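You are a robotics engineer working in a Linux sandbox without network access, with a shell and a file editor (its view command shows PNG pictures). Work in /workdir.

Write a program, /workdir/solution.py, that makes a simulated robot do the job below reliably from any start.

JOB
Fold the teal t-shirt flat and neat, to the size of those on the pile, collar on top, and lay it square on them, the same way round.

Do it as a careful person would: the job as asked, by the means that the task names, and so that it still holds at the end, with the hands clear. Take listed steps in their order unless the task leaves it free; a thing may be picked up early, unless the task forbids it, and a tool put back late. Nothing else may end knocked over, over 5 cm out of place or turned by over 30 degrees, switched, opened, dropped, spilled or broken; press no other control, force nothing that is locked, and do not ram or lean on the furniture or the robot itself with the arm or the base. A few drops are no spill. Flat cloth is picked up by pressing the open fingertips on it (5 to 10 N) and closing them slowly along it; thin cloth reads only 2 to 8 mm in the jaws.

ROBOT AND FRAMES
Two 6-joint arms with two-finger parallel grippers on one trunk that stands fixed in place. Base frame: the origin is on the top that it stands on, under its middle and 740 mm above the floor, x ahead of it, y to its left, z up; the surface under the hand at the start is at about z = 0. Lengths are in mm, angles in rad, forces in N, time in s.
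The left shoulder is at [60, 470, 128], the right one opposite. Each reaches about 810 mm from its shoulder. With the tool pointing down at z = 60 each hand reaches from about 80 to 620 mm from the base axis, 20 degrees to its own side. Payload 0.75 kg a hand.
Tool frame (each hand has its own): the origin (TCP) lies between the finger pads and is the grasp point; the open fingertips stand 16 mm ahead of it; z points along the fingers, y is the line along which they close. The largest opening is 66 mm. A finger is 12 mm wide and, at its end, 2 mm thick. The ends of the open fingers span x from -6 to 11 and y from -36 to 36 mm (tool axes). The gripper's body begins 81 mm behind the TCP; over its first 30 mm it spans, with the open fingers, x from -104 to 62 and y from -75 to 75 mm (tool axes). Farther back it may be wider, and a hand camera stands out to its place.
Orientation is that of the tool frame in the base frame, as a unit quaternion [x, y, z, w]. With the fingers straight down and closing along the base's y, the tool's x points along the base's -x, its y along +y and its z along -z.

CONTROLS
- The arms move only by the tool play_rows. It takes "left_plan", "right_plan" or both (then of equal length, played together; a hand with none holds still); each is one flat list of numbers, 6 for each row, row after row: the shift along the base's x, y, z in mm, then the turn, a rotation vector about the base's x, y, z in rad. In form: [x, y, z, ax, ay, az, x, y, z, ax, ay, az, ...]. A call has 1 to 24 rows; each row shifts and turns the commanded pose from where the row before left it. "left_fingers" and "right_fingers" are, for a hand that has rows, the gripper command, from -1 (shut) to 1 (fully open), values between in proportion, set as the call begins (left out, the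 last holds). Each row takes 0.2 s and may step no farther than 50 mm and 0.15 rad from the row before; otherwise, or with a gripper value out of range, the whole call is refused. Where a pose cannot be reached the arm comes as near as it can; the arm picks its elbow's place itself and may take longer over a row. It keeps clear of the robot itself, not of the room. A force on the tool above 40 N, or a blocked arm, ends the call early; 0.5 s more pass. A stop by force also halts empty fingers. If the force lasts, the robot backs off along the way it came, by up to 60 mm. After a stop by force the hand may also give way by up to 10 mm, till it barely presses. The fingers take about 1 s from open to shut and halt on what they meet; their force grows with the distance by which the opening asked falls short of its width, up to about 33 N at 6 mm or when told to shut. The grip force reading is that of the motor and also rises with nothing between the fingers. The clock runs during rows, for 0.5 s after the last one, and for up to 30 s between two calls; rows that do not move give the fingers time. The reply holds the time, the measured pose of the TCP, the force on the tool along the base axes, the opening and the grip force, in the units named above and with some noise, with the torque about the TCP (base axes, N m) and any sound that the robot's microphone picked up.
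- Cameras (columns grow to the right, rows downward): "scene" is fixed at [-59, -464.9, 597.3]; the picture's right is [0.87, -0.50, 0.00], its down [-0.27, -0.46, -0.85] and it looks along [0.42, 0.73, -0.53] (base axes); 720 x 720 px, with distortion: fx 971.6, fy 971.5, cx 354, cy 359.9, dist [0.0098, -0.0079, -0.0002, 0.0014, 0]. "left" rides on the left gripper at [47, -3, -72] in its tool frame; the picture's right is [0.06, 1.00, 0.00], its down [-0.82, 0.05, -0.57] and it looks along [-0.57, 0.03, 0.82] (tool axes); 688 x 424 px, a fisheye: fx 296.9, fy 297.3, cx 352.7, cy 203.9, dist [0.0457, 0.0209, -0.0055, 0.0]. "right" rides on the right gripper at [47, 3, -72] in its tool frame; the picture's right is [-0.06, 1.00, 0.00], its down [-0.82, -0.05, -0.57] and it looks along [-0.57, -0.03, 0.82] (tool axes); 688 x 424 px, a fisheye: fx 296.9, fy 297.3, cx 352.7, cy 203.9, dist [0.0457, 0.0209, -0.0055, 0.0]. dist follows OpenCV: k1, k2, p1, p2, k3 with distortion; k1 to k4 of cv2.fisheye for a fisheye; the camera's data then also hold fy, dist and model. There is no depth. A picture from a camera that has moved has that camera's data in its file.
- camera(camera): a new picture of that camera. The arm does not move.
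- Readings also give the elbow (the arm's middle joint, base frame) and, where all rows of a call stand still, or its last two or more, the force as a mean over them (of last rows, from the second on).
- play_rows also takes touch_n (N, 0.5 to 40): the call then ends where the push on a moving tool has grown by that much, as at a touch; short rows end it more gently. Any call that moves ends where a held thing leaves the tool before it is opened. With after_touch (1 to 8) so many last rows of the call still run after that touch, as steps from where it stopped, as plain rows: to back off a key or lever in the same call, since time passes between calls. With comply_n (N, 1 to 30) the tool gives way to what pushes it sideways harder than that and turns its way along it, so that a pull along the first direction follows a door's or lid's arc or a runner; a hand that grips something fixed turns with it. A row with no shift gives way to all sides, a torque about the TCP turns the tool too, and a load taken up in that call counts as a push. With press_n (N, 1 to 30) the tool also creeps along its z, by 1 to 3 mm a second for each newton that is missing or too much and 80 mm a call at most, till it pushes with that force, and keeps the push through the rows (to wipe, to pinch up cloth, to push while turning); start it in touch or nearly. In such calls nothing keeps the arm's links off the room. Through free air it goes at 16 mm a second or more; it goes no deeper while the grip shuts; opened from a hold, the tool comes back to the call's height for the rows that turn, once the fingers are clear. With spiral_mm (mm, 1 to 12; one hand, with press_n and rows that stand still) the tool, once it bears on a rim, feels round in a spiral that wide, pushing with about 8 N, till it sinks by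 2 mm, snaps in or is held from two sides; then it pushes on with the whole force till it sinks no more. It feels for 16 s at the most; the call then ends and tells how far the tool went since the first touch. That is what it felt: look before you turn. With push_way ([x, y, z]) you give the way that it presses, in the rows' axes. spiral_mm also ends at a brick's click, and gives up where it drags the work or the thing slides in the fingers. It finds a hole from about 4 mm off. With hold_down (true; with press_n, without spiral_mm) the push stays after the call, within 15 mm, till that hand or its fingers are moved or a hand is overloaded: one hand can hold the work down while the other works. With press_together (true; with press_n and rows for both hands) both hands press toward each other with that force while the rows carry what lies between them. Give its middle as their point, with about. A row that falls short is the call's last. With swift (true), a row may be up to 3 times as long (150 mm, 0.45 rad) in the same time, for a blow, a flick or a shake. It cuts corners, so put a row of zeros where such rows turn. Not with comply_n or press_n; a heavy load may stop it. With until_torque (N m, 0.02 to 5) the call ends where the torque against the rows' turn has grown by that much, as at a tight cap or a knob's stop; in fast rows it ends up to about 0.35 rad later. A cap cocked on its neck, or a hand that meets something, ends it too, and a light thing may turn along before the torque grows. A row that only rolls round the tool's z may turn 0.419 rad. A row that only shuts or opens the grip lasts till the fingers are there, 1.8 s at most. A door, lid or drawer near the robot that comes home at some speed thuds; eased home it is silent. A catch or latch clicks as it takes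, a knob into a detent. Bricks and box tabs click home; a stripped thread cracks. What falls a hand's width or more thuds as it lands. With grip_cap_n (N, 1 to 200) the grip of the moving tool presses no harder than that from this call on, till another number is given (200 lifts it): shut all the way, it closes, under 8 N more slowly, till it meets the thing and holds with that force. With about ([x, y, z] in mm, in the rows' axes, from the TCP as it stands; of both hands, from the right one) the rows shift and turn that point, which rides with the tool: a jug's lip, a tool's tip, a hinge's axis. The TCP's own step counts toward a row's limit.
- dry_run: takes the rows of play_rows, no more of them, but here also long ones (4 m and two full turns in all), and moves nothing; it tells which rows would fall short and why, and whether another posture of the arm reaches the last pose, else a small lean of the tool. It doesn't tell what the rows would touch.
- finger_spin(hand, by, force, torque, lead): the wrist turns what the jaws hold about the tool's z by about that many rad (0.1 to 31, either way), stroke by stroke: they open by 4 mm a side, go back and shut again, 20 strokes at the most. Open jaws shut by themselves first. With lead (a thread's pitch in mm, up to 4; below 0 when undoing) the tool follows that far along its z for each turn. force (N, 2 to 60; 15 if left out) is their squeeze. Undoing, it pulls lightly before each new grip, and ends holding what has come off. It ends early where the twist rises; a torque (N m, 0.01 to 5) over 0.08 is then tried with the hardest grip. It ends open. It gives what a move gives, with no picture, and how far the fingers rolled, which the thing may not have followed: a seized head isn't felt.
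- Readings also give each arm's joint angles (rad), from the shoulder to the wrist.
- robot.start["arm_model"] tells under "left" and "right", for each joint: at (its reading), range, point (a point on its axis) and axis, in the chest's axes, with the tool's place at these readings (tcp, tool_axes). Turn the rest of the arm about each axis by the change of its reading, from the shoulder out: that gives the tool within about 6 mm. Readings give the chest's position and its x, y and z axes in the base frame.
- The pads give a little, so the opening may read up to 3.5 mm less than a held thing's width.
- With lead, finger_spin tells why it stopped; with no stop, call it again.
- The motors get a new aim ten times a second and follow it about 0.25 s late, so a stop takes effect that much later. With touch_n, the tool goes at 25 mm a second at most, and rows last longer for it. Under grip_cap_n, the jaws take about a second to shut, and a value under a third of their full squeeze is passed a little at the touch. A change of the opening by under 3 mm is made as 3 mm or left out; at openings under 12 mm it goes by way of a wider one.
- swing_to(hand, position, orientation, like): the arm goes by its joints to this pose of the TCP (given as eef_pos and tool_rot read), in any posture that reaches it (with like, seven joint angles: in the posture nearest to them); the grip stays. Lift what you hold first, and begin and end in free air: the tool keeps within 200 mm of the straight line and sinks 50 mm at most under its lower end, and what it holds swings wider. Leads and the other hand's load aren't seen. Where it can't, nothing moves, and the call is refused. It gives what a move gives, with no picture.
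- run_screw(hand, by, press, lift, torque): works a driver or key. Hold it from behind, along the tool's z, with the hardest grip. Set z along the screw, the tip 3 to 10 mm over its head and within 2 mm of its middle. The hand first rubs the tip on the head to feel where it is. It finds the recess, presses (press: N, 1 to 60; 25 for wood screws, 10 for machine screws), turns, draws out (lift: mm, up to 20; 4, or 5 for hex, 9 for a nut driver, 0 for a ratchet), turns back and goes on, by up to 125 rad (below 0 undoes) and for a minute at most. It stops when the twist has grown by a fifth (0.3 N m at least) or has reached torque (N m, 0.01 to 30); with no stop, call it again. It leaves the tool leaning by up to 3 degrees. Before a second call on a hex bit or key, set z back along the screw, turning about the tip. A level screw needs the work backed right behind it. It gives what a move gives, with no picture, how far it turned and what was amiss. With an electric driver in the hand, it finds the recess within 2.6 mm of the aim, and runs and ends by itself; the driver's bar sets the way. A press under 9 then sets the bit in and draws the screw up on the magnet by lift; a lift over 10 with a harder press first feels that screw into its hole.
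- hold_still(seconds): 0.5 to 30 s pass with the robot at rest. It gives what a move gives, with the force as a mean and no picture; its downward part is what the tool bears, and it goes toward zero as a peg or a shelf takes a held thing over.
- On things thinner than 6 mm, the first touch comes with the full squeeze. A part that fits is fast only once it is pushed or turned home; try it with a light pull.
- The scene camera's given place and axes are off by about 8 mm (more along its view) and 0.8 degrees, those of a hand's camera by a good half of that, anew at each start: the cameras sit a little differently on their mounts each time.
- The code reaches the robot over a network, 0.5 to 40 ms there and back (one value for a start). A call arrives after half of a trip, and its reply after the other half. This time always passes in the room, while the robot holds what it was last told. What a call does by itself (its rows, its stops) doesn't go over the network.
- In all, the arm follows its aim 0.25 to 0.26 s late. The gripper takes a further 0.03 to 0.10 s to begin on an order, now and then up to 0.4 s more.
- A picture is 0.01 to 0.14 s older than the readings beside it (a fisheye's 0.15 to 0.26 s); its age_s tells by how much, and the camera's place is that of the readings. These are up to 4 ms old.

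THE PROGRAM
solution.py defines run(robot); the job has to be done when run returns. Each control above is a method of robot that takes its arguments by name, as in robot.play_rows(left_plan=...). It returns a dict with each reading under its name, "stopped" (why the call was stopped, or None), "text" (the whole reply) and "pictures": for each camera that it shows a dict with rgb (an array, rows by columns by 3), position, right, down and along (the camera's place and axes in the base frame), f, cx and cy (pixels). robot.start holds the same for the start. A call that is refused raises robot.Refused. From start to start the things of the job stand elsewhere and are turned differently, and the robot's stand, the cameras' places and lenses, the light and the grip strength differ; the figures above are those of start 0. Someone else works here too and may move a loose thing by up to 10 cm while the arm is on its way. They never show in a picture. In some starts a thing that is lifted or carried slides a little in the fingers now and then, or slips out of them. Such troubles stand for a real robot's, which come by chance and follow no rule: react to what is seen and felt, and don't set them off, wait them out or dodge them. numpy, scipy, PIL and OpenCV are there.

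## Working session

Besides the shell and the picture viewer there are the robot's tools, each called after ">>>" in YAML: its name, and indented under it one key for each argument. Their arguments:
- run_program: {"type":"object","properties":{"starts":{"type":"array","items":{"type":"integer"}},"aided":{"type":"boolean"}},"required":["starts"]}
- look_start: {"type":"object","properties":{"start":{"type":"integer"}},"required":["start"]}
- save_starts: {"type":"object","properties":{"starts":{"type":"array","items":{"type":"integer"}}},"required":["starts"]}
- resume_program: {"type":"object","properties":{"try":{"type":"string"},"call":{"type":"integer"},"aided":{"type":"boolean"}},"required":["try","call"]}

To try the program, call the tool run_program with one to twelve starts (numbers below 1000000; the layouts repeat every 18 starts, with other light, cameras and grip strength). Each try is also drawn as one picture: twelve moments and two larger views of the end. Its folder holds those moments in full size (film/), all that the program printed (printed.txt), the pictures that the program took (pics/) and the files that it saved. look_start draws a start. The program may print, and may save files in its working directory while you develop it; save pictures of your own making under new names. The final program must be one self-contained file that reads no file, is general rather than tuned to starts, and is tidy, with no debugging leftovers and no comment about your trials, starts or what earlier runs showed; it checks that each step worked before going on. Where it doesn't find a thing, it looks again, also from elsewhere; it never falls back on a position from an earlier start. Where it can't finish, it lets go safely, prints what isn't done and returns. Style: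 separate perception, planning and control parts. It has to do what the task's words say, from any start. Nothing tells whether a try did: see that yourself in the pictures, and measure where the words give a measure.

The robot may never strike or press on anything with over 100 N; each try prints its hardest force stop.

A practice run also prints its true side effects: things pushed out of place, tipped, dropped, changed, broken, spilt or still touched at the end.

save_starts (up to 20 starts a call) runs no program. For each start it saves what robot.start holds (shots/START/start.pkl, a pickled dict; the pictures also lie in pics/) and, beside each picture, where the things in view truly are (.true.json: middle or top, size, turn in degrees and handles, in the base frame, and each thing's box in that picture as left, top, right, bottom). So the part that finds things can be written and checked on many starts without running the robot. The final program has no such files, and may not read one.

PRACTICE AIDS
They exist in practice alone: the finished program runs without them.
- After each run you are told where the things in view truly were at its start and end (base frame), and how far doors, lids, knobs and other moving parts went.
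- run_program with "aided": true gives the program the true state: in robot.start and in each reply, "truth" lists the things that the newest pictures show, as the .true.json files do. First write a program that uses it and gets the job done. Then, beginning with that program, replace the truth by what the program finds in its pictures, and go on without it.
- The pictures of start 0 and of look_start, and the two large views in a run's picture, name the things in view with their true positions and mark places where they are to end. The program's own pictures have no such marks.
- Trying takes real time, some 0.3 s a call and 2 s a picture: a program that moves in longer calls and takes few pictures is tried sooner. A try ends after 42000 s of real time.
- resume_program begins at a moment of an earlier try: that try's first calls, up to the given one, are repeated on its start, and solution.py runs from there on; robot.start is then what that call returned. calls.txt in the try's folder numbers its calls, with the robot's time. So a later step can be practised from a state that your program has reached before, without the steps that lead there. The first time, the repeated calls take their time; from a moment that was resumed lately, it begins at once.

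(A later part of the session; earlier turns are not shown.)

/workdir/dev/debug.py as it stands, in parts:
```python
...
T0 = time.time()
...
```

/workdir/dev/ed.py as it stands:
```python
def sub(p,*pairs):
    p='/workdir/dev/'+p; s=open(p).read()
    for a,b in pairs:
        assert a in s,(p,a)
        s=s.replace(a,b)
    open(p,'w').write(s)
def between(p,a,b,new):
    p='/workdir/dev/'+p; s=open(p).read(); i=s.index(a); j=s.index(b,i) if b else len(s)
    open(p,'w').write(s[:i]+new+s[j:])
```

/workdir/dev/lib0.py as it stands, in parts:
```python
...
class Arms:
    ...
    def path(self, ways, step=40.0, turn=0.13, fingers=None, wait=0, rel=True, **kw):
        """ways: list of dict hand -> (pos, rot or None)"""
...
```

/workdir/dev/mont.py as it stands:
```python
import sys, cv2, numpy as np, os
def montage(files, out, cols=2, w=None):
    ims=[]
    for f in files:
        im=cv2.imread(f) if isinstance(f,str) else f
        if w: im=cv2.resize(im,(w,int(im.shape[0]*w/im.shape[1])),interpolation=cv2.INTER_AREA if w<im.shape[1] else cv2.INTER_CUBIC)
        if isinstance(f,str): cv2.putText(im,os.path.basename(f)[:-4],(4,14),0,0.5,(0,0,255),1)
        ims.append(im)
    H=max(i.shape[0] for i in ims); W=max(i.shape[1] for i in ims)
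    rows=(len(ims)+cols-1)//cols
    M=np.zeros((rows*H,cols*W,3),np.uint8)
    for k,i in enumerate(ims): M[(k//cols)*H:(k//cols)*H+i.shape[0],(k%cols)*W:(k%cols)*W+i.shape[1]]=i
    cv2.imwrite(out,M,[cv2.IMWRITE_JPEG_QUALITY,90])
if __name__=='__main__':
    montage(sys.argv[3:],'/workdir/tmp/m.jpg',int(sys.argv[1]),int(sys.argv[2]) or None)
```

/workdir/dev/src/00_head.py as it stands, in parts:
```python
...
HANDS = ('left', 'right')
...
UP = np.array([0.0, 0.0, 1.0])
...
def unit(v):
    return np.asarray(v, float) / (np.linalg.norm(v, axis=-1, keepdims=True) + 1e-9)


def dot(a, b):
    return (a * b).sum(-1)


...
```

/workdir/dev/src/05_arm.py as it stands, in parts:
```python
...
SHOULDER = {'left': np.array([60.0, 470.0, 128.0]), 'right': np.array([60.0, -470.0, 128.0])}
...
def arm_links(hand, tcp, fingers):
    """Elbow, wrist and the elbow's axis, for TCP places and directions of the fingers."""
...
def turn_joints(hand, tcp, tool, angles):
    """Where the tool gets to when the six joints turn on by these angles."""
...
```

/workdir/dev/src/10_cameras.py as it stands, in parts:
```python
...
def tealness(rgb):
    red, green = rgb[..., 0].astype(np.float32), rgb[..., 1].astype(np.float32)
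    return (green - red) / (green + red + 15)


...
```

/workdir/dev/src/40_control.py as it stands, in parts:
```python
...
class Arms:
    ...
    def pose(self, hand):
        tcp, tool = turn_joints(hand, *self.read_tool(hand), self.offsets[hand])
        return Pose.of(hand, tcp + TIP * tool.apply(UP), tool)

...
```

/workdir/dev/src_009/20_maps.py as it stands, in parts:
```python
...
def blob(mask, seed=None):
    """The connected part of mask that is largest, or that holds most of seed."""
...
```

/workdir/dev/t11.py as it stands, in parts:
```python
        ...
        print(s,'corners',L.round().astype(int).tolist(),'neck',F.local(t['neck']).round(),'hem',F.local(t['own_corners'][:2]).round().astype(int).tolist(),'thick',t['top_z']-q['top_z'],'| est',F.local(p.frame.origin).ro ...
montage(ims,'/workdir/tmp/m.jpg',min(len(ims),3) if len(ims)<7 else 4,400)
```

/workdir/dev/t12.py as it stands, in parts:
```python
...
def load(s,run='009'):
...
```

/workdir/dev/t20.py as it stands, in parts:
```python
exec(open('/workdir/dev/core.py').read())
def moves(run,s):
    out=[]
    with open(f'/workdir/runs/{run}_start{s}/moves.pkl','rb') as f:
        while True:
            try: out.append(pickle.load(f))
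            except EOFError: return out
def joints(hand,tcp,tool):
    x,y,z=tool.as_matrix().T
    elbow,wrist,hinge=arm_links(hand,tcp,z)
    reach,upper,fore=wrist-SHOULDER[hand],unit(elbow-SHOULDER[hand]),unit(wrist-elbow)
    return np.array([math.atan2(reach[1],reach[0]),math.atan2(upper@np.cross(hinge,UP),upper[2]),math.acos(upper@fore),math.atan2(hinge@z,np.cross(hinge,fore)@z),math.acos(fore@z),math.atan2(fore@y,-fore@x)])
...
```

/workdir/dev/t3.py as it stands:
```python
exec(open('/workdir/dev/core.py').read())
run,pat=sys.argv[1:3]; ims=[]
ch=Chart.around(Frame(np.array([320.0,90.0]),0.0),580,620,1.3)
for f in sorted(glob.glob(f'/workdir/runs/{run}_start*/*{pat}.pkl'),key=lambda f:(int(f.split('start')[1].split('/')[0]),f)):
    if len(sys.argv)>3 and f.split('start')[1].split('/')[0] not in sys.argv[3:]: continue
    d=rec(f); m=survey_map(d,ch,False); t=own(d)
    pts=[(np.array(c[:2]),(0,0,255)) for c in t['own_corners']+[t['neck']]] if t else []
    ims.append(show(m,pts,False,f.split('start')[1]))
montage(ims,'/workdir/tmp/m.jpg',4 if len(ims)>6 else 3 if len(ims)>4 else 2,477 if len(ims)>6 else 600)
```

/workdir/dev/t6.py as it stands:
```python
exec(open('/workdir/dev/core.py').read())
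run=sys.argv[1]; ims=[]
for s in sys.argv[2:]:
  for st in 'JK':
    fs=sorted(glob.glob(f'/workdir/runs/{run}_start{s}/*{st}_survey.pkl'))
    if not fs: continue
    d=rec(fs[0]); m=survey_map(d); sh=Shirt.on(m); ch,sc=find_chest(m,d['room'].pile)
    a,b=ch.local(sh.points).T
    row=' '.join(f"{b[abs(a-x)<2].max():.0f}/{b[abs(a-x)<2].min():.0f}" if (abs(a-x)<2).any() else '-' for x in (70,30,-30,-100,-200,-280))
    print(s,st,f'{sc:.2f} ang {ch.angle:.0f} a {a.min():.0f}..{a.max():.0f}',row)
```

```bash
cd /workdir/dev && cat > t21.py <<'E'
exec(open('/workdir/dev/t20.py').read().split("if __name__")[0])
def data(run,s,h):
    M=moves(run,s); out=[]; prev=M[0][2]; dirty=False
    for st,k,r in M[1:]:
        if h+'_plan' in k:
            p=np.array(prev[h+'_eef_pos']); R=Rot.from_quat(prev[h+'_tool_rot']); qs=[joints(h,p,R)]
            for v in np.reshape(k[h+'_plan'],(-1,6)): p=p+v[:3]; R=Rot.from_rotvec(v[3:])*R; qs.append(joints(h,p,R))
            pm=np.array(r[h+'_eef_pos']); Rm=Rot.from_quat(r[h+'_tool_rot'])
            short=any('reach' in a and h in a for a in r)
            out.append(dict(st=st,t=r['t'],dq=np.degrees(np.diff(np.unwrap(qs,axis=0),axis=0)),press='press_n' in k,short=short,dirty=dirty,err=pm-p,a=(np.array(prev[h+'_eef_pos']),Rot.from_quat(prev[h+'_tool_rot'])),b=(pm,Rm),held=r[h+'_finger_gap']<10,F=r[h+'_force']))
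            dirty='press_n' in k or short
        prev=r
    return out
def jac(h,pose): return np.array([(turn_joints(h,*pose,np.eye(6)[j]*0.1)[0]-pose[0])*10 for j in range(6)]).T
def predict(D,h,x):
    f=np.r_[x[:3],0,x[3],0]; e=np.zeros(6); res=[]
    for d in D:
        e0=e.copy()
        for v in d['dq']: e=np.clip(e-v,-abs(f),abs(f))
        if d['press']: e=np.zeros(6)
        res.append(d['Jb']@e-d['Ja']@e0)
    return np.array(res)
if __name__=='__main__':
  for s in sys.argv[2:]:
    for h in HANDS:
        D=data(sys.argv[1],s,h)
        for d in D: d['Ja'],d['Jb']=jac(h,d['a']),jac(h,d['b'])
        use=np.array([d['held'] and not(d['press'] or d['short'] or d['dirty']) for d in D]); E=np.array([d['err'] for d in D])
        r=least_squares(lambda x:(predict(D,h,x)-E)[use].ravel(),[.5,.8,.5,.3],loss='soft_l1',f_scale=3)
        R=(E-predict(D,h,r.x))[use]
        print(s,h,np.round(r.x,2).tolist(),use.sum(),'rms before',np.sqrt((E[use]**2).mean(0)),'after',np.sqrt((R**2).mean(0)))
        if os.environ.get('V'):
            for d,e,p in zip(D,E,predict(D,h,r.x)):
                if d['held']: print('  ',d['st'],d['t'],'P'*d['press'],'D'*d['dirty'],e,p,np.round(d['F']))
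E
python3 t21.py 011 0 1 2 3 4 5 6 7 9 11 13 16; V=1 python3 t21.py 011 2
```

```text
0 left [0.1, 0.72, 0.37, 0.23] 18 rms before [3.1 4.3 9.5] after [2.8 4.  4.8]
0 right [0.23, 0.63, 0.58, 0.46] 18 rms before [4.  5.5 6. ] after [2.5 3.5 2.4]
1 left [-0.13, 0.63, 0.28, -0.13] 18 rms before [3.7 4.9 8.9] after [3.5 4.1 6.1]
1 right [0.13, 0.65, 0.64, 0.28] 20 rms before [4.2 5.5 6.7] after [3.9 3.8 2.6]
2 left [0.15, 0.59, 0.24, -0.14] 18 rms before [4.2 4.7 8.5] after [4.4 3.9 5.9]
2 right [0.15, 0.65, 0.76, 0.41] 18 rms before [4.9 5.9 6.9] after [4.6 4.1 4.6]
3 left [0.05, 0.57, -0.09, 0.0] 18 rms before [3.6 4.6 7.8] after [3.4 4.3 5.3]
3 right [0.33, 0.79, 0.68, 0.13] 18 rms before [4.9 5.2 6.3] after [3.9 3.8 4.9]
4 left [-0.12, 0.24, 0.35, 0.36] 18 rms before [3.8 4.1 7. ] after [3.  3.9 5.1]
4 right [0.21, 0.79, 0.81, 0.24] 18 rms before [4.1 5.5 6.7] after [2.7 3.5 2.2]
5 left [0.2, -0.43, 0.35, -0.08] 16 rms before [3.2 5.4 8.2] after [2.8 4.1 5.9]
5 right [0.13, 0.59, 0.26, -0.0] 18 rms before [4.6 5.5 7.1] after [4.2 4.4 2.9]
6 left [0.15, 0.7, 0.52, 0.41] 19 rms before [4.1 5.  8.9] after [3.1 4.4 5.1]
6 right [0.34, 1.0, 0.88, 0.35] 19 rms before [5.1 5.8 6.6] after [3.2 2.9 4.9]
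7 left [-0.17, 0.59, 0.15, 0.43] 18 rms before [3.8 4.7 9.2] after [3.6 4.3 6.7]
7 right [-0.11, 0.66, 0.52, 0.23] 18 rms before [4.6 5.3 6.3] after [4.  3.8 2.7]
9 left [-0.17, 0.58, 0.34, 0.05] 18 rms before [3.7 3.8 8. ] after [2.9 3.  6. ]
9 right [0.2, 0.71, 0.68, -0.0] 18 rms before [3.8 5.6 5.8] after [2.5 3.7 2.8]
11 left [-0.14, 0.73, 0.3, -0.35] 19 rms before [4.2 4.5 8.6] after [3.3 4.5 5.7]
11 right [0.29, 0.67, 0.68, 0.43] 19 rms before [4.2 5.9 6.5] after [2.9 4.2 2.8]
13 left [-0.21, 0.33, -0.12, 0.5] 18 rms before [4.  4.1 6.8] after [3.  4.  4.9]
13 right [-0.2, 0.6, 0.67, 0.26] 18 rms before [4.6 4.5 5.2] after [3.4 3.2 2.3]
16 left [-0.09, 0.73, 0.52, -0.0] 19 rms before [ 3.6  5.  10.4] after [3.  4.6 5.2]
16 right [-0.2, 0.69, 0.69, 0.22] 19 rms before [4.1 5.  6.5] after [2.8 3.2 3.8]
2 left [0.15, 0.59, 0.24, -0.14] 18 rms before [4.2 4.7 8.5] after [4.4 3.9 5.9]
   A 58.0 P D [ 0.1 -1.7 -2.2] [0. 0. 0.] [0. 0. 7.]
   A 59.7  D [ -1.3   7.2 -10.5] [-0.4  2.  -4.3] [ 0. -0. -5.]
   A 64.4   [  2.8 -10.    7.5] [ 3.  -4.   3.1] [ 3. -4.  4.]
   A 68.7   [-9.9 -6.8 -2.2] [-1.4  0.2  7.1] [-4. -2.  0.]
   A 69.7   [ 0.3 -1.5 -0.7] [-1.7  0.5 -2.2] [-7. -1. -1.]
   B 105.1 P D [-0.1 -0.2  0.2] [0. 0. 0.] [ 1. -1.  8.]
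   B 106.2  D [ -5.8   5.3 -10.3] [-1.5  1.4 -4.2] [-0. -1. -5.]
   B 111.4   [ 7.  -6.4 -0.8] [-2.4 -1.3 10.6] [-6.  2. -5.]
   B 116.8   [-4.   2.9  7.3] [ 4.7 -0.2 -7.7] [ 2. -5.  1.]
   B 118.1   [ 1.1 -2.5  3.3] [-0.7 -2.3  3.9] [ 1. -1.  2.]
   B 119.5   [0.8 1.3 0.5] [0.3 0.1 0.1] [-1. -2.  3.]
   J 160.6 P D [ 4.2  0.5 -0.7] [0. 0. 0.] [-5.  6.  8.]
   J 161.7  D [ -5.5   6.  -33.6] [-1.1  1.3 -7.9] [ 1. -1. -3.]
   J 165.8   [ 4.3 -8.7 17.2] [ 0.4  1.7 12.3] [-9.  7. -6.]
   J 167.4   [  0.6  -6.3 -11.6] [ 0.9 -5.5 -9.5] [ 10. -10.   6.]
   J 170.1   [-4.1  4.6 19.7] [-0.7  1.1 11.8] [-4.  1.  0.]
   J 173.0   [-3.6  4.9 -5.5] [ 1.1  2.8 -2. ] [-8.  7. -0.]
   J 174.3   [ 1.1 -1.6  4.3] [ 1.5 -1.5  3. ] [ 0. -1.  3.]
   K 209.7 P D [ 1.  -1.5  0.2] [0. 0. 0.] [-3.  1. 10.]
   K 210.8  D [ -7.1   4.7 -19.4] [-1.5  1.8 -5.5] [-0. -2. -5.]
   K 216.3   [ 8.6 -1.7  3.9] [ 2.5  0.3 10.3] [-2.  8. -4.]
   K 217.3   [ 0.3 -0.3  0.5] [ 0.1 -0.1  0.2] [-4. 10. -5.]
   K 218.8   [  1.   -3.7 -11.7] [ 0.9 -3.  -9.8] [  4. -12.   4.]
   K 220.5   [-1.1  1.   5.5] [-0.1  0.4  2.4] [ 1. -7.  2.]
   K 223.3   [ 1.2  3.3 10.7] [-3.5 -0.3 10.6] [-0. -2.  3.]
   K 225.1   [ 3.9  1.6 -3.7] [ 3.8  0.9 -2.9] [-1.  8.  3.]
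2 right [0.15, 0.65, 0.76, 0.41] 18 rms before [4.9 5.9 6.9] after [4.6 4.1 4.6]
   A 58.0 P D [-1.2  2.8 -0.9] [0. 0. 0.] [2. 4. 8.]
   A 59.7  D [ -2.7  -7.5 -21.8] [-1.4 -3.4 -9.6] [-0. -0. -5.]
   A 64.4   [ 6.1 15.1 10.9] [2.5 7.8 8.6] [ 6. 11.  8.]
   A 68.7   [-14.1  -1.7   4.3] [-5.2 -5.4  3.1] [-3. -1.  1.]
   A 69.7   [-1.8  2.4 -1.2] [2.6 1.8 0.4] [-11.  -5.  -2.]
   B 105.1 P D [1.4 0.5 0.4] [0. 0. 0.] [3. 5. 8.]
   B 106.2  D [ -5.8  -7.  -20.6] [-1.6 -3.4 -9.5] [ 0.  0. -4.]
   B 111.4   [6.4 7.9 8.7] [-3.9  1.5 20.7] [4. 3. 5.]
   B 116.8   [-3.6 -4.9  7.1] [ 6.7  0.4 -5.6] [-1. -7. -1.]
   B 118.1   [ 1.3 -4.2 -1.6] [-0.2 -2.9 -3.3] [ 0. -7.  0.]
   B 119.5   [-2.2  2.4  0.7] [-2.4  3.9 -0. ] [ -2. -13.   0.]
   J 160.6 P D [0.1 0.  0.1] [0. 0. 0.] [-0.  0.  9.]
   J 161.7  D [ -0.3  -6.6 -25.1] [ -0.3  -3.3 -10.1] [ 0. -0. -4.]
   J 165.8   [ 6.5 11.  18. ] [ 1.2  1.8 12. ] [2. 6. 6.]
   J 167.4   [ 0.6  1.7 -4.2] [ 0.6  3.3 -3.2] [ 2. 12.  8.]
   J 170.1   [-0.2 -8.7  1.2] [-0.2 -5.9  2.4] [  0. -10.  -4.]
   J 173.0   [-5.  -0.8 -3.5] [-2.5  6.7 -2.9] [ 1.  9. -2.]
   J 174.3   [-0.8  0.9  1.5] [-0.   0.1  0. ] [ 2.  8. -2.]
   K 209.7 P D [ 2.5 -0.5 -0.2] [0. 0. 0.] [-2. -4. 10.]
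   K 210.8  D [ -6.9  -4.1 -24.3] [ -1.3  -2.6 -10.7] [-2. -1. -2.]
   K 216.3   [ 7.4  9.  13.7] [ 3.7  7.1 11.1] [4. 5. 2.]
   K 217.3   [ 0.  -0.7 -0.4] [ 0.1 -0.   0.1] [4. 5. 2.]
   K 218.8   [-1.8 -1.4  1. ] [ 0.8 -1.3  1.5] [3. 3. 1.]
   K 220.5   [-2.  -0.8  1.4] [-1.4 -1.4 -1.4] [4. 6. 3.]
   K 223.3   [ 0.5 -1.7  6.1] [-0.2  0.9  4.2] [2. 3. 3.]
   K 225.1   [ 0.   0.2 -0.2] [-0.   1.1  0.7] [0. 1. 3.]
```

```bash
cd /workdir/dev && cat > t22.py <<'E'
exec(open('/workdir/dev/t20.py').read().split("if __name__")[0])
def axes(hand,tcp,tool):
    fingers=tool.apply(UP); elbow,wrist,hinge=arm_links(hand,tcp,fingers); forearm=unit(wrist-elbow)
    return [(SHOULDER[hand], UP), (SHOULDER[hand], hinge), (elbow, hinge),(wrist, forearm), (wrist, unit(np.cross(forearm, fingers))), (wrist, fingers)]
def J6(h,tcp,tool): return np.array([np.r_[np.cross(a,tcp-p)/1000,a] for p,a in axes(h,tcp,tool)]).T
def state(r,h):
    p=np.array(r[h+'_eef_pos']); R=Rot.from_quat(r[h+'_tool_rot']); J=J6(h,p,R)
    return p,R,J,J.T@np.r_[r[h+'_force'],r[h+'_wrist_torque']]
def data(run,s,h):
    M=moves(run,s); out=[]; prev=M[0][2]
    for st,k,r in M[1:]:
        if h+'_plan' in k:
            p,R,J,t0=state(prev,h); dq=[]
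            for v in np.reshape(k[h+'_plan'],(-1,6)):
                dq.append(np.degrees(np.linalg.solve(J6(h,p+v[:3]/2,Rot.from_rotvec(v[3:]/2)*R),np.r_[v[:3]/1000,v[3:]]))); p=p+v[:3]; R=Rot.from_rotvec(v[3:])*R
            pm,Rm,J,t1=state(r,h); eq=np.degrees(np.linalg.solve(J,np.r_[(pm-p)/1000,(Rm*R.inv()).as_rotvec()]))
            e,w,_=arm_links(h,pm,Rm.apply(UP))
            out.append(dict(st=st,t=r['t'],dq=np.array(dq),press='press_n' in k,short=any('reach' in a and h in a for a in r),eq=eq,t0=t0,t1=t1,err=pm-p,J=J,held=r[h+'_finger_gap']<10,reach=np.linalg.norm((w-SHOULDER[h])[:2])))
        prev=r
    return out
if __name__=='__main__':
    D={(s,h):[d for d in data('011',s,h) if not d['press'] and not d['short']] for s in (0,1,2,3,4,5,6,7,9,11,13,16) for h in HANDS}
    pickle.dump(D,open('/workdir/tmp/fric.pkl','wb'))
    ims=[]
    def plot(x,y,c,xr,yr,text):
        im=np.full((400,400,3),255,np.uint8); cv2.line(im,(200,0),(200,400),(200,200,200)); cv2.line(im,(0,200),(400,200),(200,200,200))
        for a,b,k in zip(x,y,c): cv2.circle(im,(int(np.clip(200+200*a/xr,0,399)),int(np.clip(200-200*b/yr,0,399))),1,k,-1)
        cv2.putText(im,f'{text} x{xr:.2f} y{yr:.2f}',(3,14),0,.5,(0,0,0)); ims.append(im)
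    A=[dict(d,h=h) for (s,h),v in D.items() for d in v]; c=[(255,0,0) if d['h']=='left' else (0,0,255) for d in A]
    for j in (0,1,2,4):
        x=np.array([d['t1'][j]-d['t0'][j] for d in A]); plot(x,[d['eq'][j] for d in A],c,np.percentile(abs(x),99.5),3,f'j{j} de vs dtau')
    for j in (0,1,2,4):
        last=[(sum([v for v in d['dq'] if abs(v).max()>1e-3][-2:])+np.zeros(6))[j] for d in A]; y=np.array([d['t1'][j] for d in A]); plot(last,y,c,12,np.percentile(abs(y),99.5),f'j{j} tau vs last')
    montage(ims,'/workdir/tmp/m.jpg',4,400)
E
python3 t22.py
```

```text
(no output)
```

View /workdir/tmp/m.jpg

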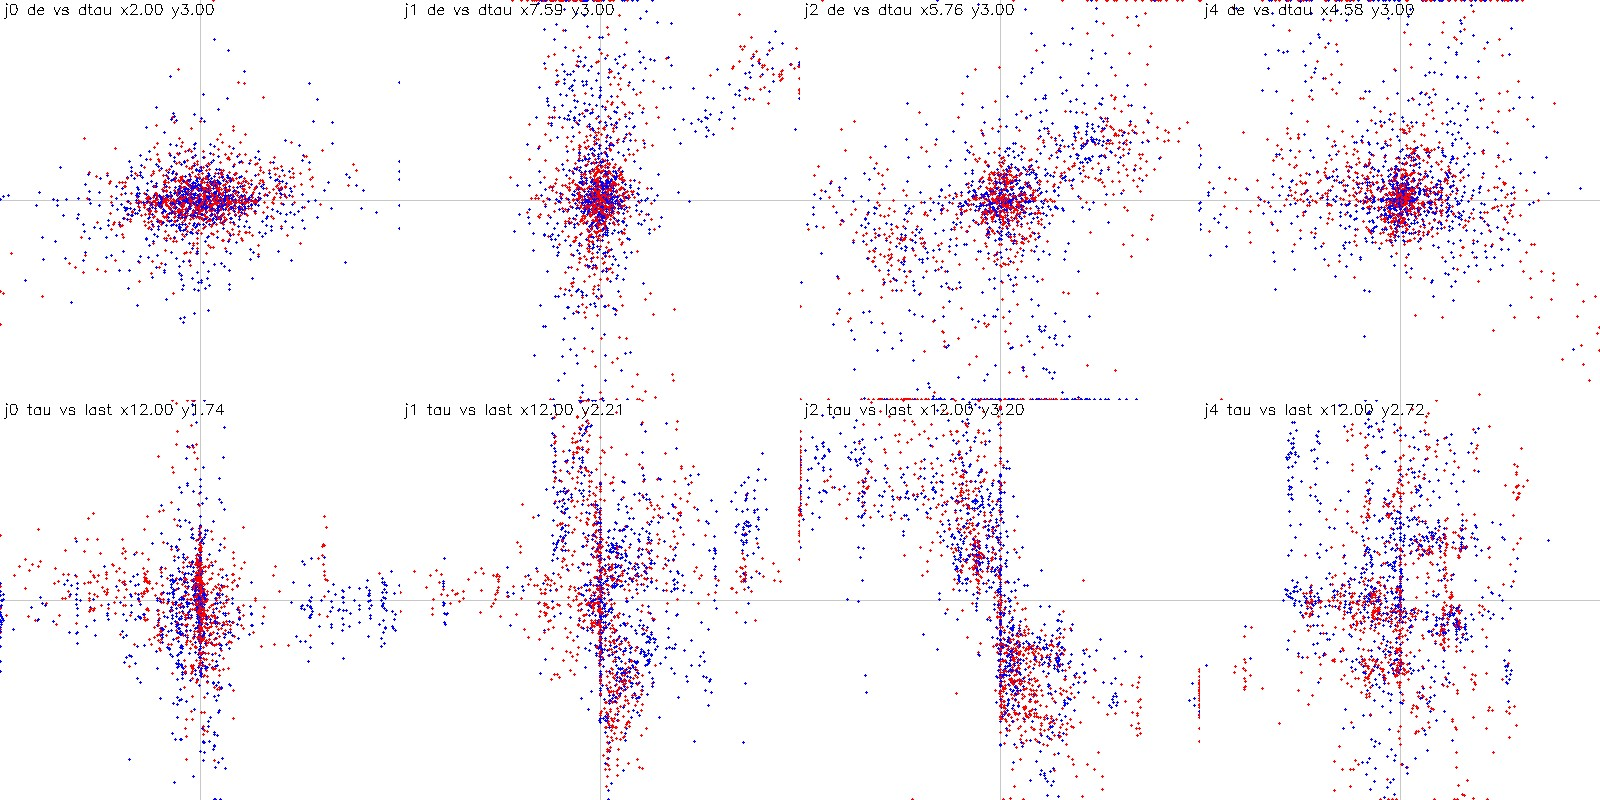

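```bash
cd /workdir/dev && python3 - <<'E'
import sys; sys.path.insert(0,'/workdir/dev')
from ed import *
sub('t22.py',("return p,R,J,J.T@np.r_[r[h+'_force'],r[h+'_wrist_torque']]","return p,R,J,J.T@np.r_[r[h+'_force'],np.cross(-.2*R.apply(UP),r[h+'_force'])]"))
E
python3 t22.py; python3 - <<'E'
import pickle,numpy as np
np.set_printoptions(suppress=True,precision=1,linewidth=170)
D=pickle.load(open('/workdir/tmp/fric.pkl','rb'))
for d in D[(2,'left')]:
    if abs(d['eq']).max()>3: print(d['st'],d['t'],len(d['dq']),d['eq'],d['err'],round(d['reach']))
E
```

```text
B 78.4 24 [-0.4  3.6 -4.9  0.6  5.1 -0.1] [ 2.4 -2.9  5. ] 322
B 97.7 24 [ 0.   0.5 -2.  -0.7  3.2  1.1] [-0.9 -1.8  6.8] 335
B 111.4 22 [-0.3  3.4 -5.5  0.3  2.4 -0.9] [ 7.  -6.4 -0.8] 425
J 146.9 24 [ 0.1  2.1 -3.7 -1.   4.   1.3] [-3.3  1.  -4.5] 546
J 165.8 17 [ -0.6   9.3 -20.2   1.   10.1  -1. ] [ 4.3 -8.7 17.2] 479
K 183.2 24 [ -0.4   6.  -11.    1.9   9.   -0.5] [ 6.4 -4.2 13.3] 381
Z 239.3 23 [ 0.2  0.6 -4.1 -0.1  2.5  0.9] [ 2.7 -1.1 17.9] 277
```

View /workdir/tmp/m.jpg

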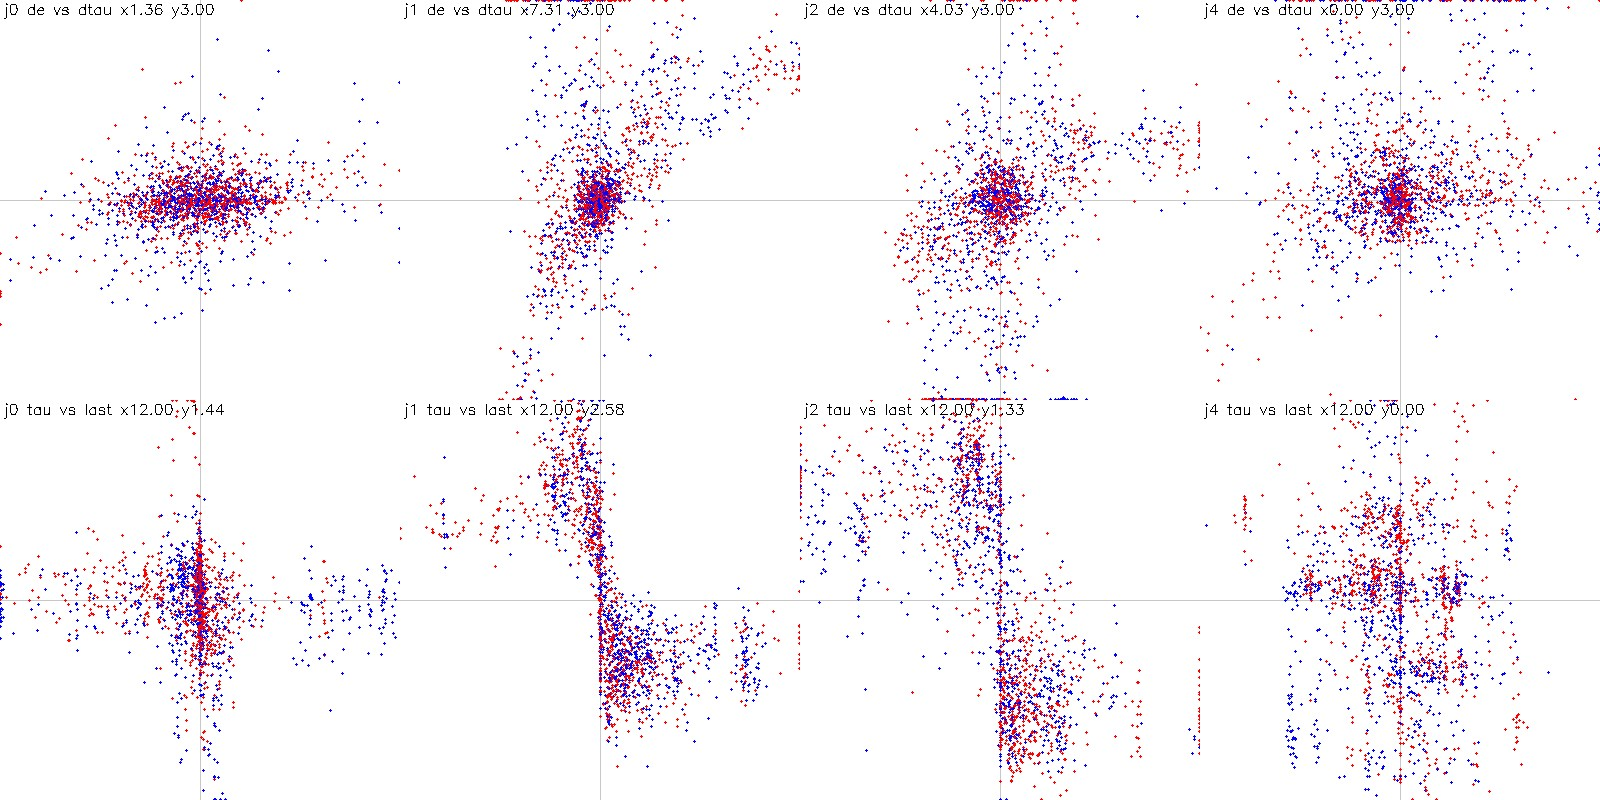

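```bash
cd /workdir/dev && python3 - <<'E'
import sys; sys.path.insert(0,'/workdir/dev')
from ed import *
sub('t22.py',("p,R,J,t0=state(prev,h); dq=[]","p,R,J0,t0=state(prev,h); dq=[]; r0=np.linalg.norm((arm_links(h,p,R.apply(UP))[1]-SHOULDER[h])[:2])"),("J=J,held","J=J,J0=J0,r0=r0,held"))
E
python3 t22.py; cat > t23.py <<'E'
import pickle,numpy as np
from scipy.optimize import least_squares
np.set_printoptions(suppress=True,precision=2,linewidth=170)
D=pickle.load(open('/workdir/tmp/fric.pkl','rb'))
A=[dict(d,s=s,h=h) for (s,h),v in D.items() for d in v]
J0=np.array([d['J0'][:3] for d in A])*17.45; J1=np.array([d['J'][:3] for d in A])*17.45; T0=np.array([d['t0'] for d in A]); T1=np.array([d['t1'] for d in A]); E=np.array([d['err'] for d in A]); held=np.array([d['held'] for d in A])
def lag(J,T,x): return np.einsum('nij,nj->ni',J[:,:,:3],T[:,:3]*x[:3]+np.r_[0,x[3:5]])
r=least_squares(lambda x:(lag(J1,T1,x)-lag(J0,T0,x)-E).ravel(),np.zeros(5),loss='soft_l1',f_scale=2); R=r.fun.reshape(-1,3); x=r.x
print(x,'all',E.std(0),R.std(0),'held',np.sqrt((E[held]**2).mean(0)),np.sqrt((R[held]**2).mean(0)))
H=[d for d in A if d['held']]
def pred(y):
    out=[]
    for d in H:
        e=d['t0'][:3]*x[:3]; f=abs(y[:3])*(1+y[3]*np.array([0,1,0])*(d['reach']-400)/400)
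        for v in d['dq']: e=np.clip(e-v[:3],-f,f)
        out.append(e/x[:3])
    return np.array(out)
r=least_squares(lambda y:(lag(J1[held],pred(y),x)-lag(J0[held],T0[held],x)-E[held]).ravel(),[.1,.7,.4,0],loss='soft_l1',f_scale=2); R2=r.fun.reshape(-1,3)
print(r.x,np.sqrt((R2**2).mean(0)))
for st in 'JK':
  for h in ('left','right'):
    for s in (2,):
      for d,e,a,b in zip(H,E[held],R[held],R2):
        if (d['s'],d['h'],d['st'])==(s,h,st): print(st,h,d['t'],e.round(),-a.round(),-b.round())
E
python3 t23.py
```

```text
[0.3  0.36 0.25 1.   0.27] all [3.05 3.77 8.25] [1.97 2.21 4.4 ] held [ 4.21  5.22 10.83] [2.17 2.24 3.77]
[0.16 0.48 0.25 0.73] [2.22 2.52 3.4 ]
J left 161.7 [ -5.   6. -34.] [-1. -1.  1.] [-1. -0. -5.]
J left 165.8 [ 4. -9. 17.] [ 0. -1.  3.] [-2. -4.  4.]
J left 167.4 [  1.  -6. -12.] [-2. -5. -1.] [-1. -5. -2.]
J left 170.1 [-4.  5. 20.] [-0.  2.  8.] [-1.  2.  5.]
J left 173.0 [-4.  5. -5.] [-2.  2. -3.] [-3. -0. -6.]
J left 174.3 [ 1. -2.  4.] [-0. -1.  0.] [-2. -3. -1.]
J right 161.7 [ -0.  -7. -25.] [-0.  3.  6.] [1. 2. 0.]
J right 165.8 [ 6. 11. 18.] [ 4. -0.  8.] [5. 2. 4.]
J right 167.4 [ 1.  2. -4.] [ 1.  1. -1.] [ 1.  2. -3.]
J right 170.1 [-0. -9.  1.] [ 0. -3. -0.] [-0. -2. -5.]
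J right 173.0 [-5. -1. -4.] [-3.  1. -1.] [-2.  1. -3.]
J right 174.3 [-1.  1.  1.] [-2.  1. -0.] [ 0.  1. -1.]
K left 210.8 [ -7.   5. -19.] [-2.  1. -5.] [-2.  1. -5.]
K left 216.3 [ 9. -2.  4.] [2. 3. 2.] [ 2.  1. -1.]
K left 217.3 [ 0. -0.  1.] [ 2.  0. -0.] [-1. -1. -2.]
K left 218.8 [  1.  -4. -12.] [-2. -3. -4.] [-3. -3. -5.]
K left 220.5 [-1.  1.  6.] [1. 0. 1.] [-1.  0.  2.]
K left 223.3 [ 1.  3. 11.] [1. 1. 3.] [3. 1. 2.]
K left 225.1 [ 4.  2. -4.] [ 4.  0. -4.] [ 2. -1. -1.]
K right 210.8 [ -7.  -4. -24.] [-2.  3.  7.] [-3.  3.  4.]
K right 216.3 [ 7.  9. 14.] [1. 2. 8.] [2. 1. 6.]
K right 217.3 [ 0. -1. -0.] [-0. -1. -0.] [ 1. -1. -3.]
K right 218.8 [-2. -1.  1.] [-1.  0. -0.] [-1.  1. -3.]
K right 220.5 [-2. -1.  1.] [-2. -1. -1.] [-2. -0. -1.]
K right 223.3 [ 0. -2.  6.] [2. 0. 1.] [2. 1. 0.]
K right 225.1 [ 0.  0. -0.] [ 0.  1. -0.] [-0.  1. -1.]
```

```bash
cd /workdir/dev && cat > t24.py <<'E'
exec(open('/workdir/dev/t20.py').read().split("if __name")[0])
def geometry(hand,tcp,fingers):
    elbow,wrist,hinge=arm_links(hand,tcp,fingers); S=SHOULDER[hand]
    upper,fore,reach=unit(elbow-S),unit(wrist-elbow),wrist-S
    ang=np.degrees(np.c_[np.unwrap(np.arctan2(reach[:,1],reach[:,0])),np.arctan2(dot(upper,np.cross(hinge,UP)),upper[:,2]),np.arccos(dot(upper,fore))])
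    lev=lambda p: np.radians(np.stack([np.cross(UP,p-S),np.cross(hinge,p-S),np.cross(hinge,p-elbow)],1))
    return ang,lev(wrist),lev(tcp),lev(elbow)
def load(runs):
  A=[]
  for f in [f for run in runs for f in sorted(glob.glob(f'/workdir/runs/{run}_start*/moves.pkl'))]:
    run,s=f.split('/')[3].split('_start'); M=moves(run,s)
    for h in HANDS:
        prev=M[0][2]
        for st,k,r in M[1:]:
            if h+'_plan' in k and 'press_n' not in k and not any('reach' in a and h in a for a in r):
                rows=np.reshape(k[h+'_plan'],(-1,6)); P=np.array(prev[h+'_eef_pos'])+np.r_[np.zeros((1,3)),np.cumsum(rows[:,:3],0)]; R=[Rot.from_quat(prev[h+'_tool_rot'])]
                for v in rows: R.append(Rot.from_rotvec(v[3:])*R[-1])
                Z=Rot.concatenate(R).apply(UP)
                if abs(rows).max()>0: A.append(dict(s=s,h=h,st=st,t=r['t'],g=geometry(h,P,Z),Z=Z,F=np.array(prev[h+'_force']),err=np.array(r[h+'_eef_pos'])-P[-1],held=r[h+'_finger_gap']<10))
            prev=r
  return A
def pred(d,x):
    ang,W,T,El=d['g']; e0=x[:3]*(W[0]@d['F']); e=e0
    load=-W[:,:,2]  # mm/deg
    play=abs(x[3:6]+np.r_[0,x[6:8]]*load)
    for v,f in zip(np.diff(ang,axis=0),play[1:]): e=np.clip(e-v,-f,f)
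    sag=np.r_[0,x[8:10]]+np.r_[0,x[10:12]]*load
    return (e+sag[-1])@T[-1]-(e0+sag[0])@T[0]
if __name__=='__main__':
    A=load(['011']); H=[d for d in A if d['held']]; E=np.array([d['err'] for d in H])
    x0=np.array([.017,.02,.014,.16,.3,.2,.02,.01,.5,.1,.05,.02])
    for off in ([],[8,9],[4,5,8,9],[6,7,8,9]):
        m=np.ones(12); m[off]=0
        r=least_squares(lambda x:(np.array([pred(d,x*m) for d in H])-E).ravel(),x0,loss='soft_l1',f_scale=2,x_scale=x0,max_nfev=15)
        O=np.array([pred(d,r.x*m)-d['err'] for d in A if not d['held']])
        print(np.round(r.x*m,3).tolist(),np.sqrt((r.fun.reshape(-1,3)**2).mean(0)),'free',np.sqrt((O**2).mean(0)),np.sqrt((np.array([d['err'] for d in A if not d['held']])**2).mean(0)))
E
time python3 t24.py
```

```text
[-0.001, 0.02, 0.013, 0.153, 0.232, 0.417, 0.048, -0.047, 0.136, -0.188, 0.127, 0.128] [2.1 2.2 3. ] free [1.6 2.1 4.9] [2.2 2.6 7.1]
[-0.001, 0.02, 0.013, 0.149, 0.248, 0.451, 0.046, -0.053, -0.0, 0.0, 0.138, 0.099] [2.1 2.2 3. ] free [1.6 2.1 4.9] [2.2 2.6 7.1]
[-0.001, 0.02, 0.013, 0.144, 0.0, -0.0, 0.079, 0.047, 0.0, 0.0, 0.135, 0.107] [2.1 2.2 3. ] free [1.6 2.1 4.9] [2.2 2.6 7.1]
[-0.001, 0.02, 0.013, 0.15, 0.61, 0.193, 0.0, -0.0, 0.0, 0.0, 0.139, 0.094] [2.1 2.2 3. ] free [1.6 2.1 5. ] [2.2 2.6 7.1]
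real	0m11.031s
user	0m13.843s
sys	0m0.043s
```

```bash
cd /workdir/dev; echo var0; python3 t6.py 011 0 2 6 3 9 5; echo var1; python3 t6.py 011 1 4 7 11 13 16; python3 t3.py 011 K_survey
```

```text
var0
0 J 1.01 ang -5 a -333..108 144/-115 195/-189 193/-204 163/-156 163/-149 158/-144
0 K 1.05 ang 8 a -327..110 74/-86 80/-84 84/-84 88/-80 88/-76 79/-77
2 J 1.00 ang -12 a -329..113 145/-124 182/-184 192/-211 155/-158 158/-153 161/-152
2 K 1.03 ang 5 a -334..109 73/-88 75/-86 78/-85 78/-85 81/-82 84/-81
6 J 1.04 ang -14 a -325..113 144/-128 198/-194 188/-208 160/-160 161/-158 162/-155
6 K 1.06 ang 7 a -330..110 78/-90 79/-89 78/-88 78/-85 75/-81 68/-79
3 J 1.01 ang -2 a -333..112 152/-116 199/-184 186/-204 164/-158 166/-156 164/-151
3 K 1.05 ang 7 a -331..113 68/-94 73/-91 76/-91 83/-85 91/-80 97/-79
9 J 1.06 ang 0 a -328..106 130/-118 190/-188 186/-208 160/-160 160/-156 158/-154
9 K 1.09 ang 7 a -327..112 70/-86 77/-83 82/-84 84/-77 89/-75 94/-75
5 J 1.06 ang -16 a -327..111 141/-121 192/-185 179/-204 157/-159 158/-157 154/-151
5 K 1.09 ang 8 a -326..111 66/-93 69/-92 72/-96 75/-86 74/-82 71/-83
var1
1 J 1.05 ang -14 a -328..112 146/-134 194/-198 194/-210 162/-160 166/-154 168/-151
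1 K 1.07 ang 6 a -327..114 98/-71 100/-71 106/-69 109/-66 110/-65 116/-63
4 J 1.01 ang -6 a -333..114 162/-124 212/-182 220/-217 168/-150 168/-146 174/-144
4 K 0.93 ang 3 a -329..109 88/-50 101/-56 98/-59 107/-61 103/-62 117/-60
7 J 1.04 ang -12 a -330..112 151/-123 203/-168 182/-186 165/-153 168/-147 169/-142
7 K 1.06 ang 9 a -330..113 76/-84 85/-80 90/-79 95/-77 93/-76 93/-73
11 J 1.04 ang -7 a -328..114 152/-124 198/-193 210/-223 162/-159 166/-153 166/-151
11 K 1.08 ang 2 a -327..114 94/-72 100/-72 106/-72 108/-74 98/-76 89/-78
13 J 1.05 ang 0 a -330..112 144/-122 202/-186 206/-224 164/-154 166/-150 170/-146
13 K 1.07 ang 9 a -330..110 76/-74 87/-72 94/-70 99/-71 103/-68 103/-65
16 J 1.04 ang 0 a -330..112 144/-118 196/-184 182/-204 164/-156 168/-150 164/-144
16 K 1.06 ang 6 a -329..113 83/-78 86/-77 90/-77 93/-76 82/-69 104/-69
```

View /workdir/tmp/m.jpg

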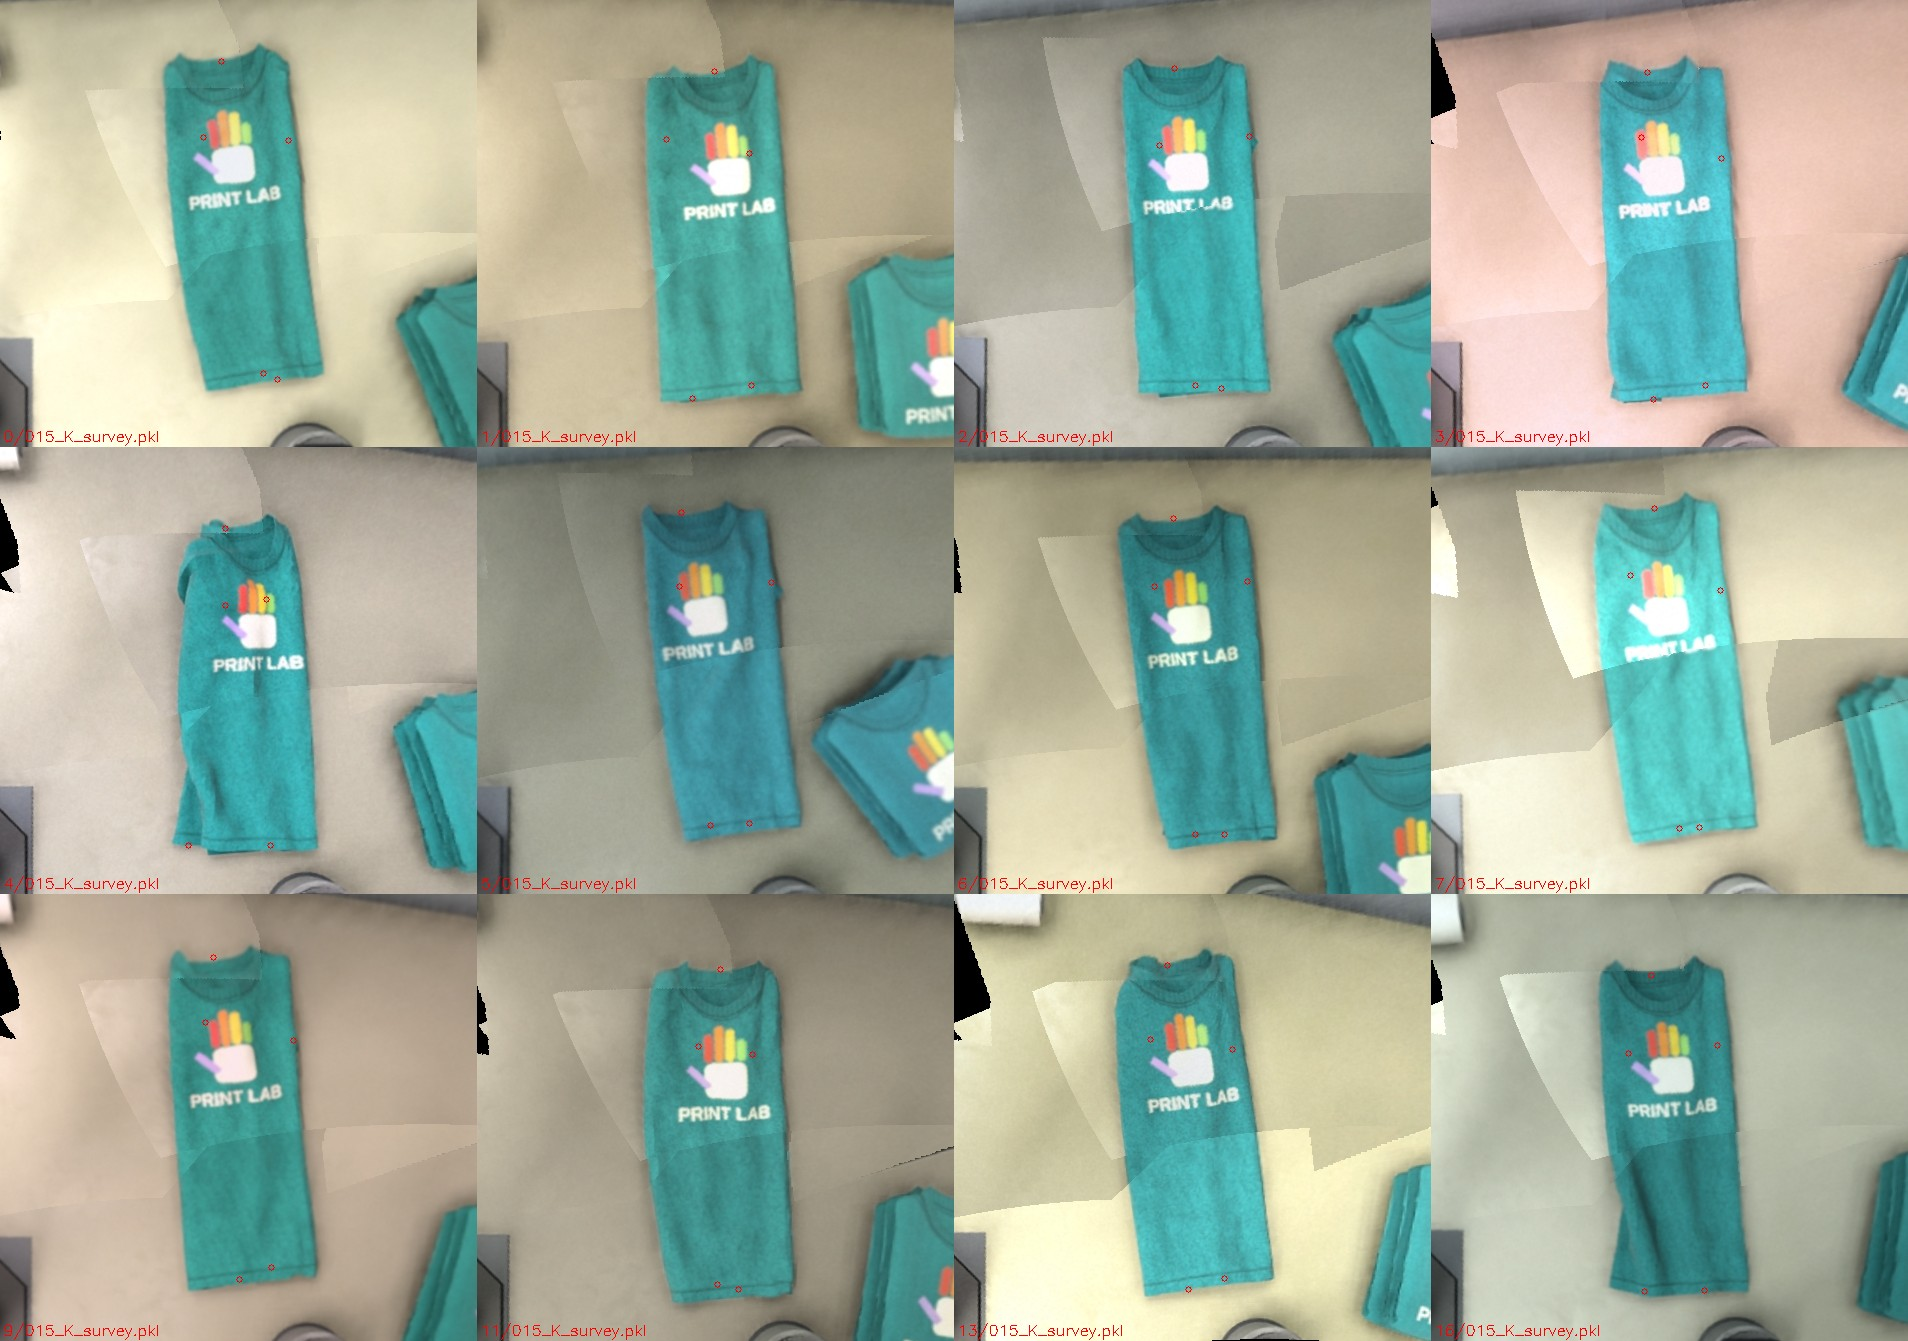

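```bash
cd /workdir/dev && cat > t25.py <<'E'
exec(open('/workdir/dev/core.py').read())
run=sys.argv[1]; ims=[]
for s in sys.argv[2:] or sorted([f.split('start')[1] for f in glob.glob(f'/workdir/runs/{run}_start*')],key=int):
    im=cv2.imread(sorted(glob.glob(f'/workdir/runs/{run}_start{s}/film/*.png'))[-1]); m=blob(ndimage.binary_opening(tealness(im[...,::-1])>.22,iterations=3)); r,c=np.argwhere(m).mean(0).astype(int)
    im=cv2.copyMakeBorder(im,200,200,200,200,0)[r+80:r+320,c+70:c+330]; im=cv2.resize(im,None,fx=1.8,fy=1.8,interpolation=cv2.INTER_CUBIC); cv2.putText(im,s,(4,20),0,.7,(0,0,255),2); ims.append(im)
montage(ims,'/workdir/tmp/m.jpg',4 if len(ims)>6 else 3,400)
E
python3 t25.py 011
```

```text
(no output)
```

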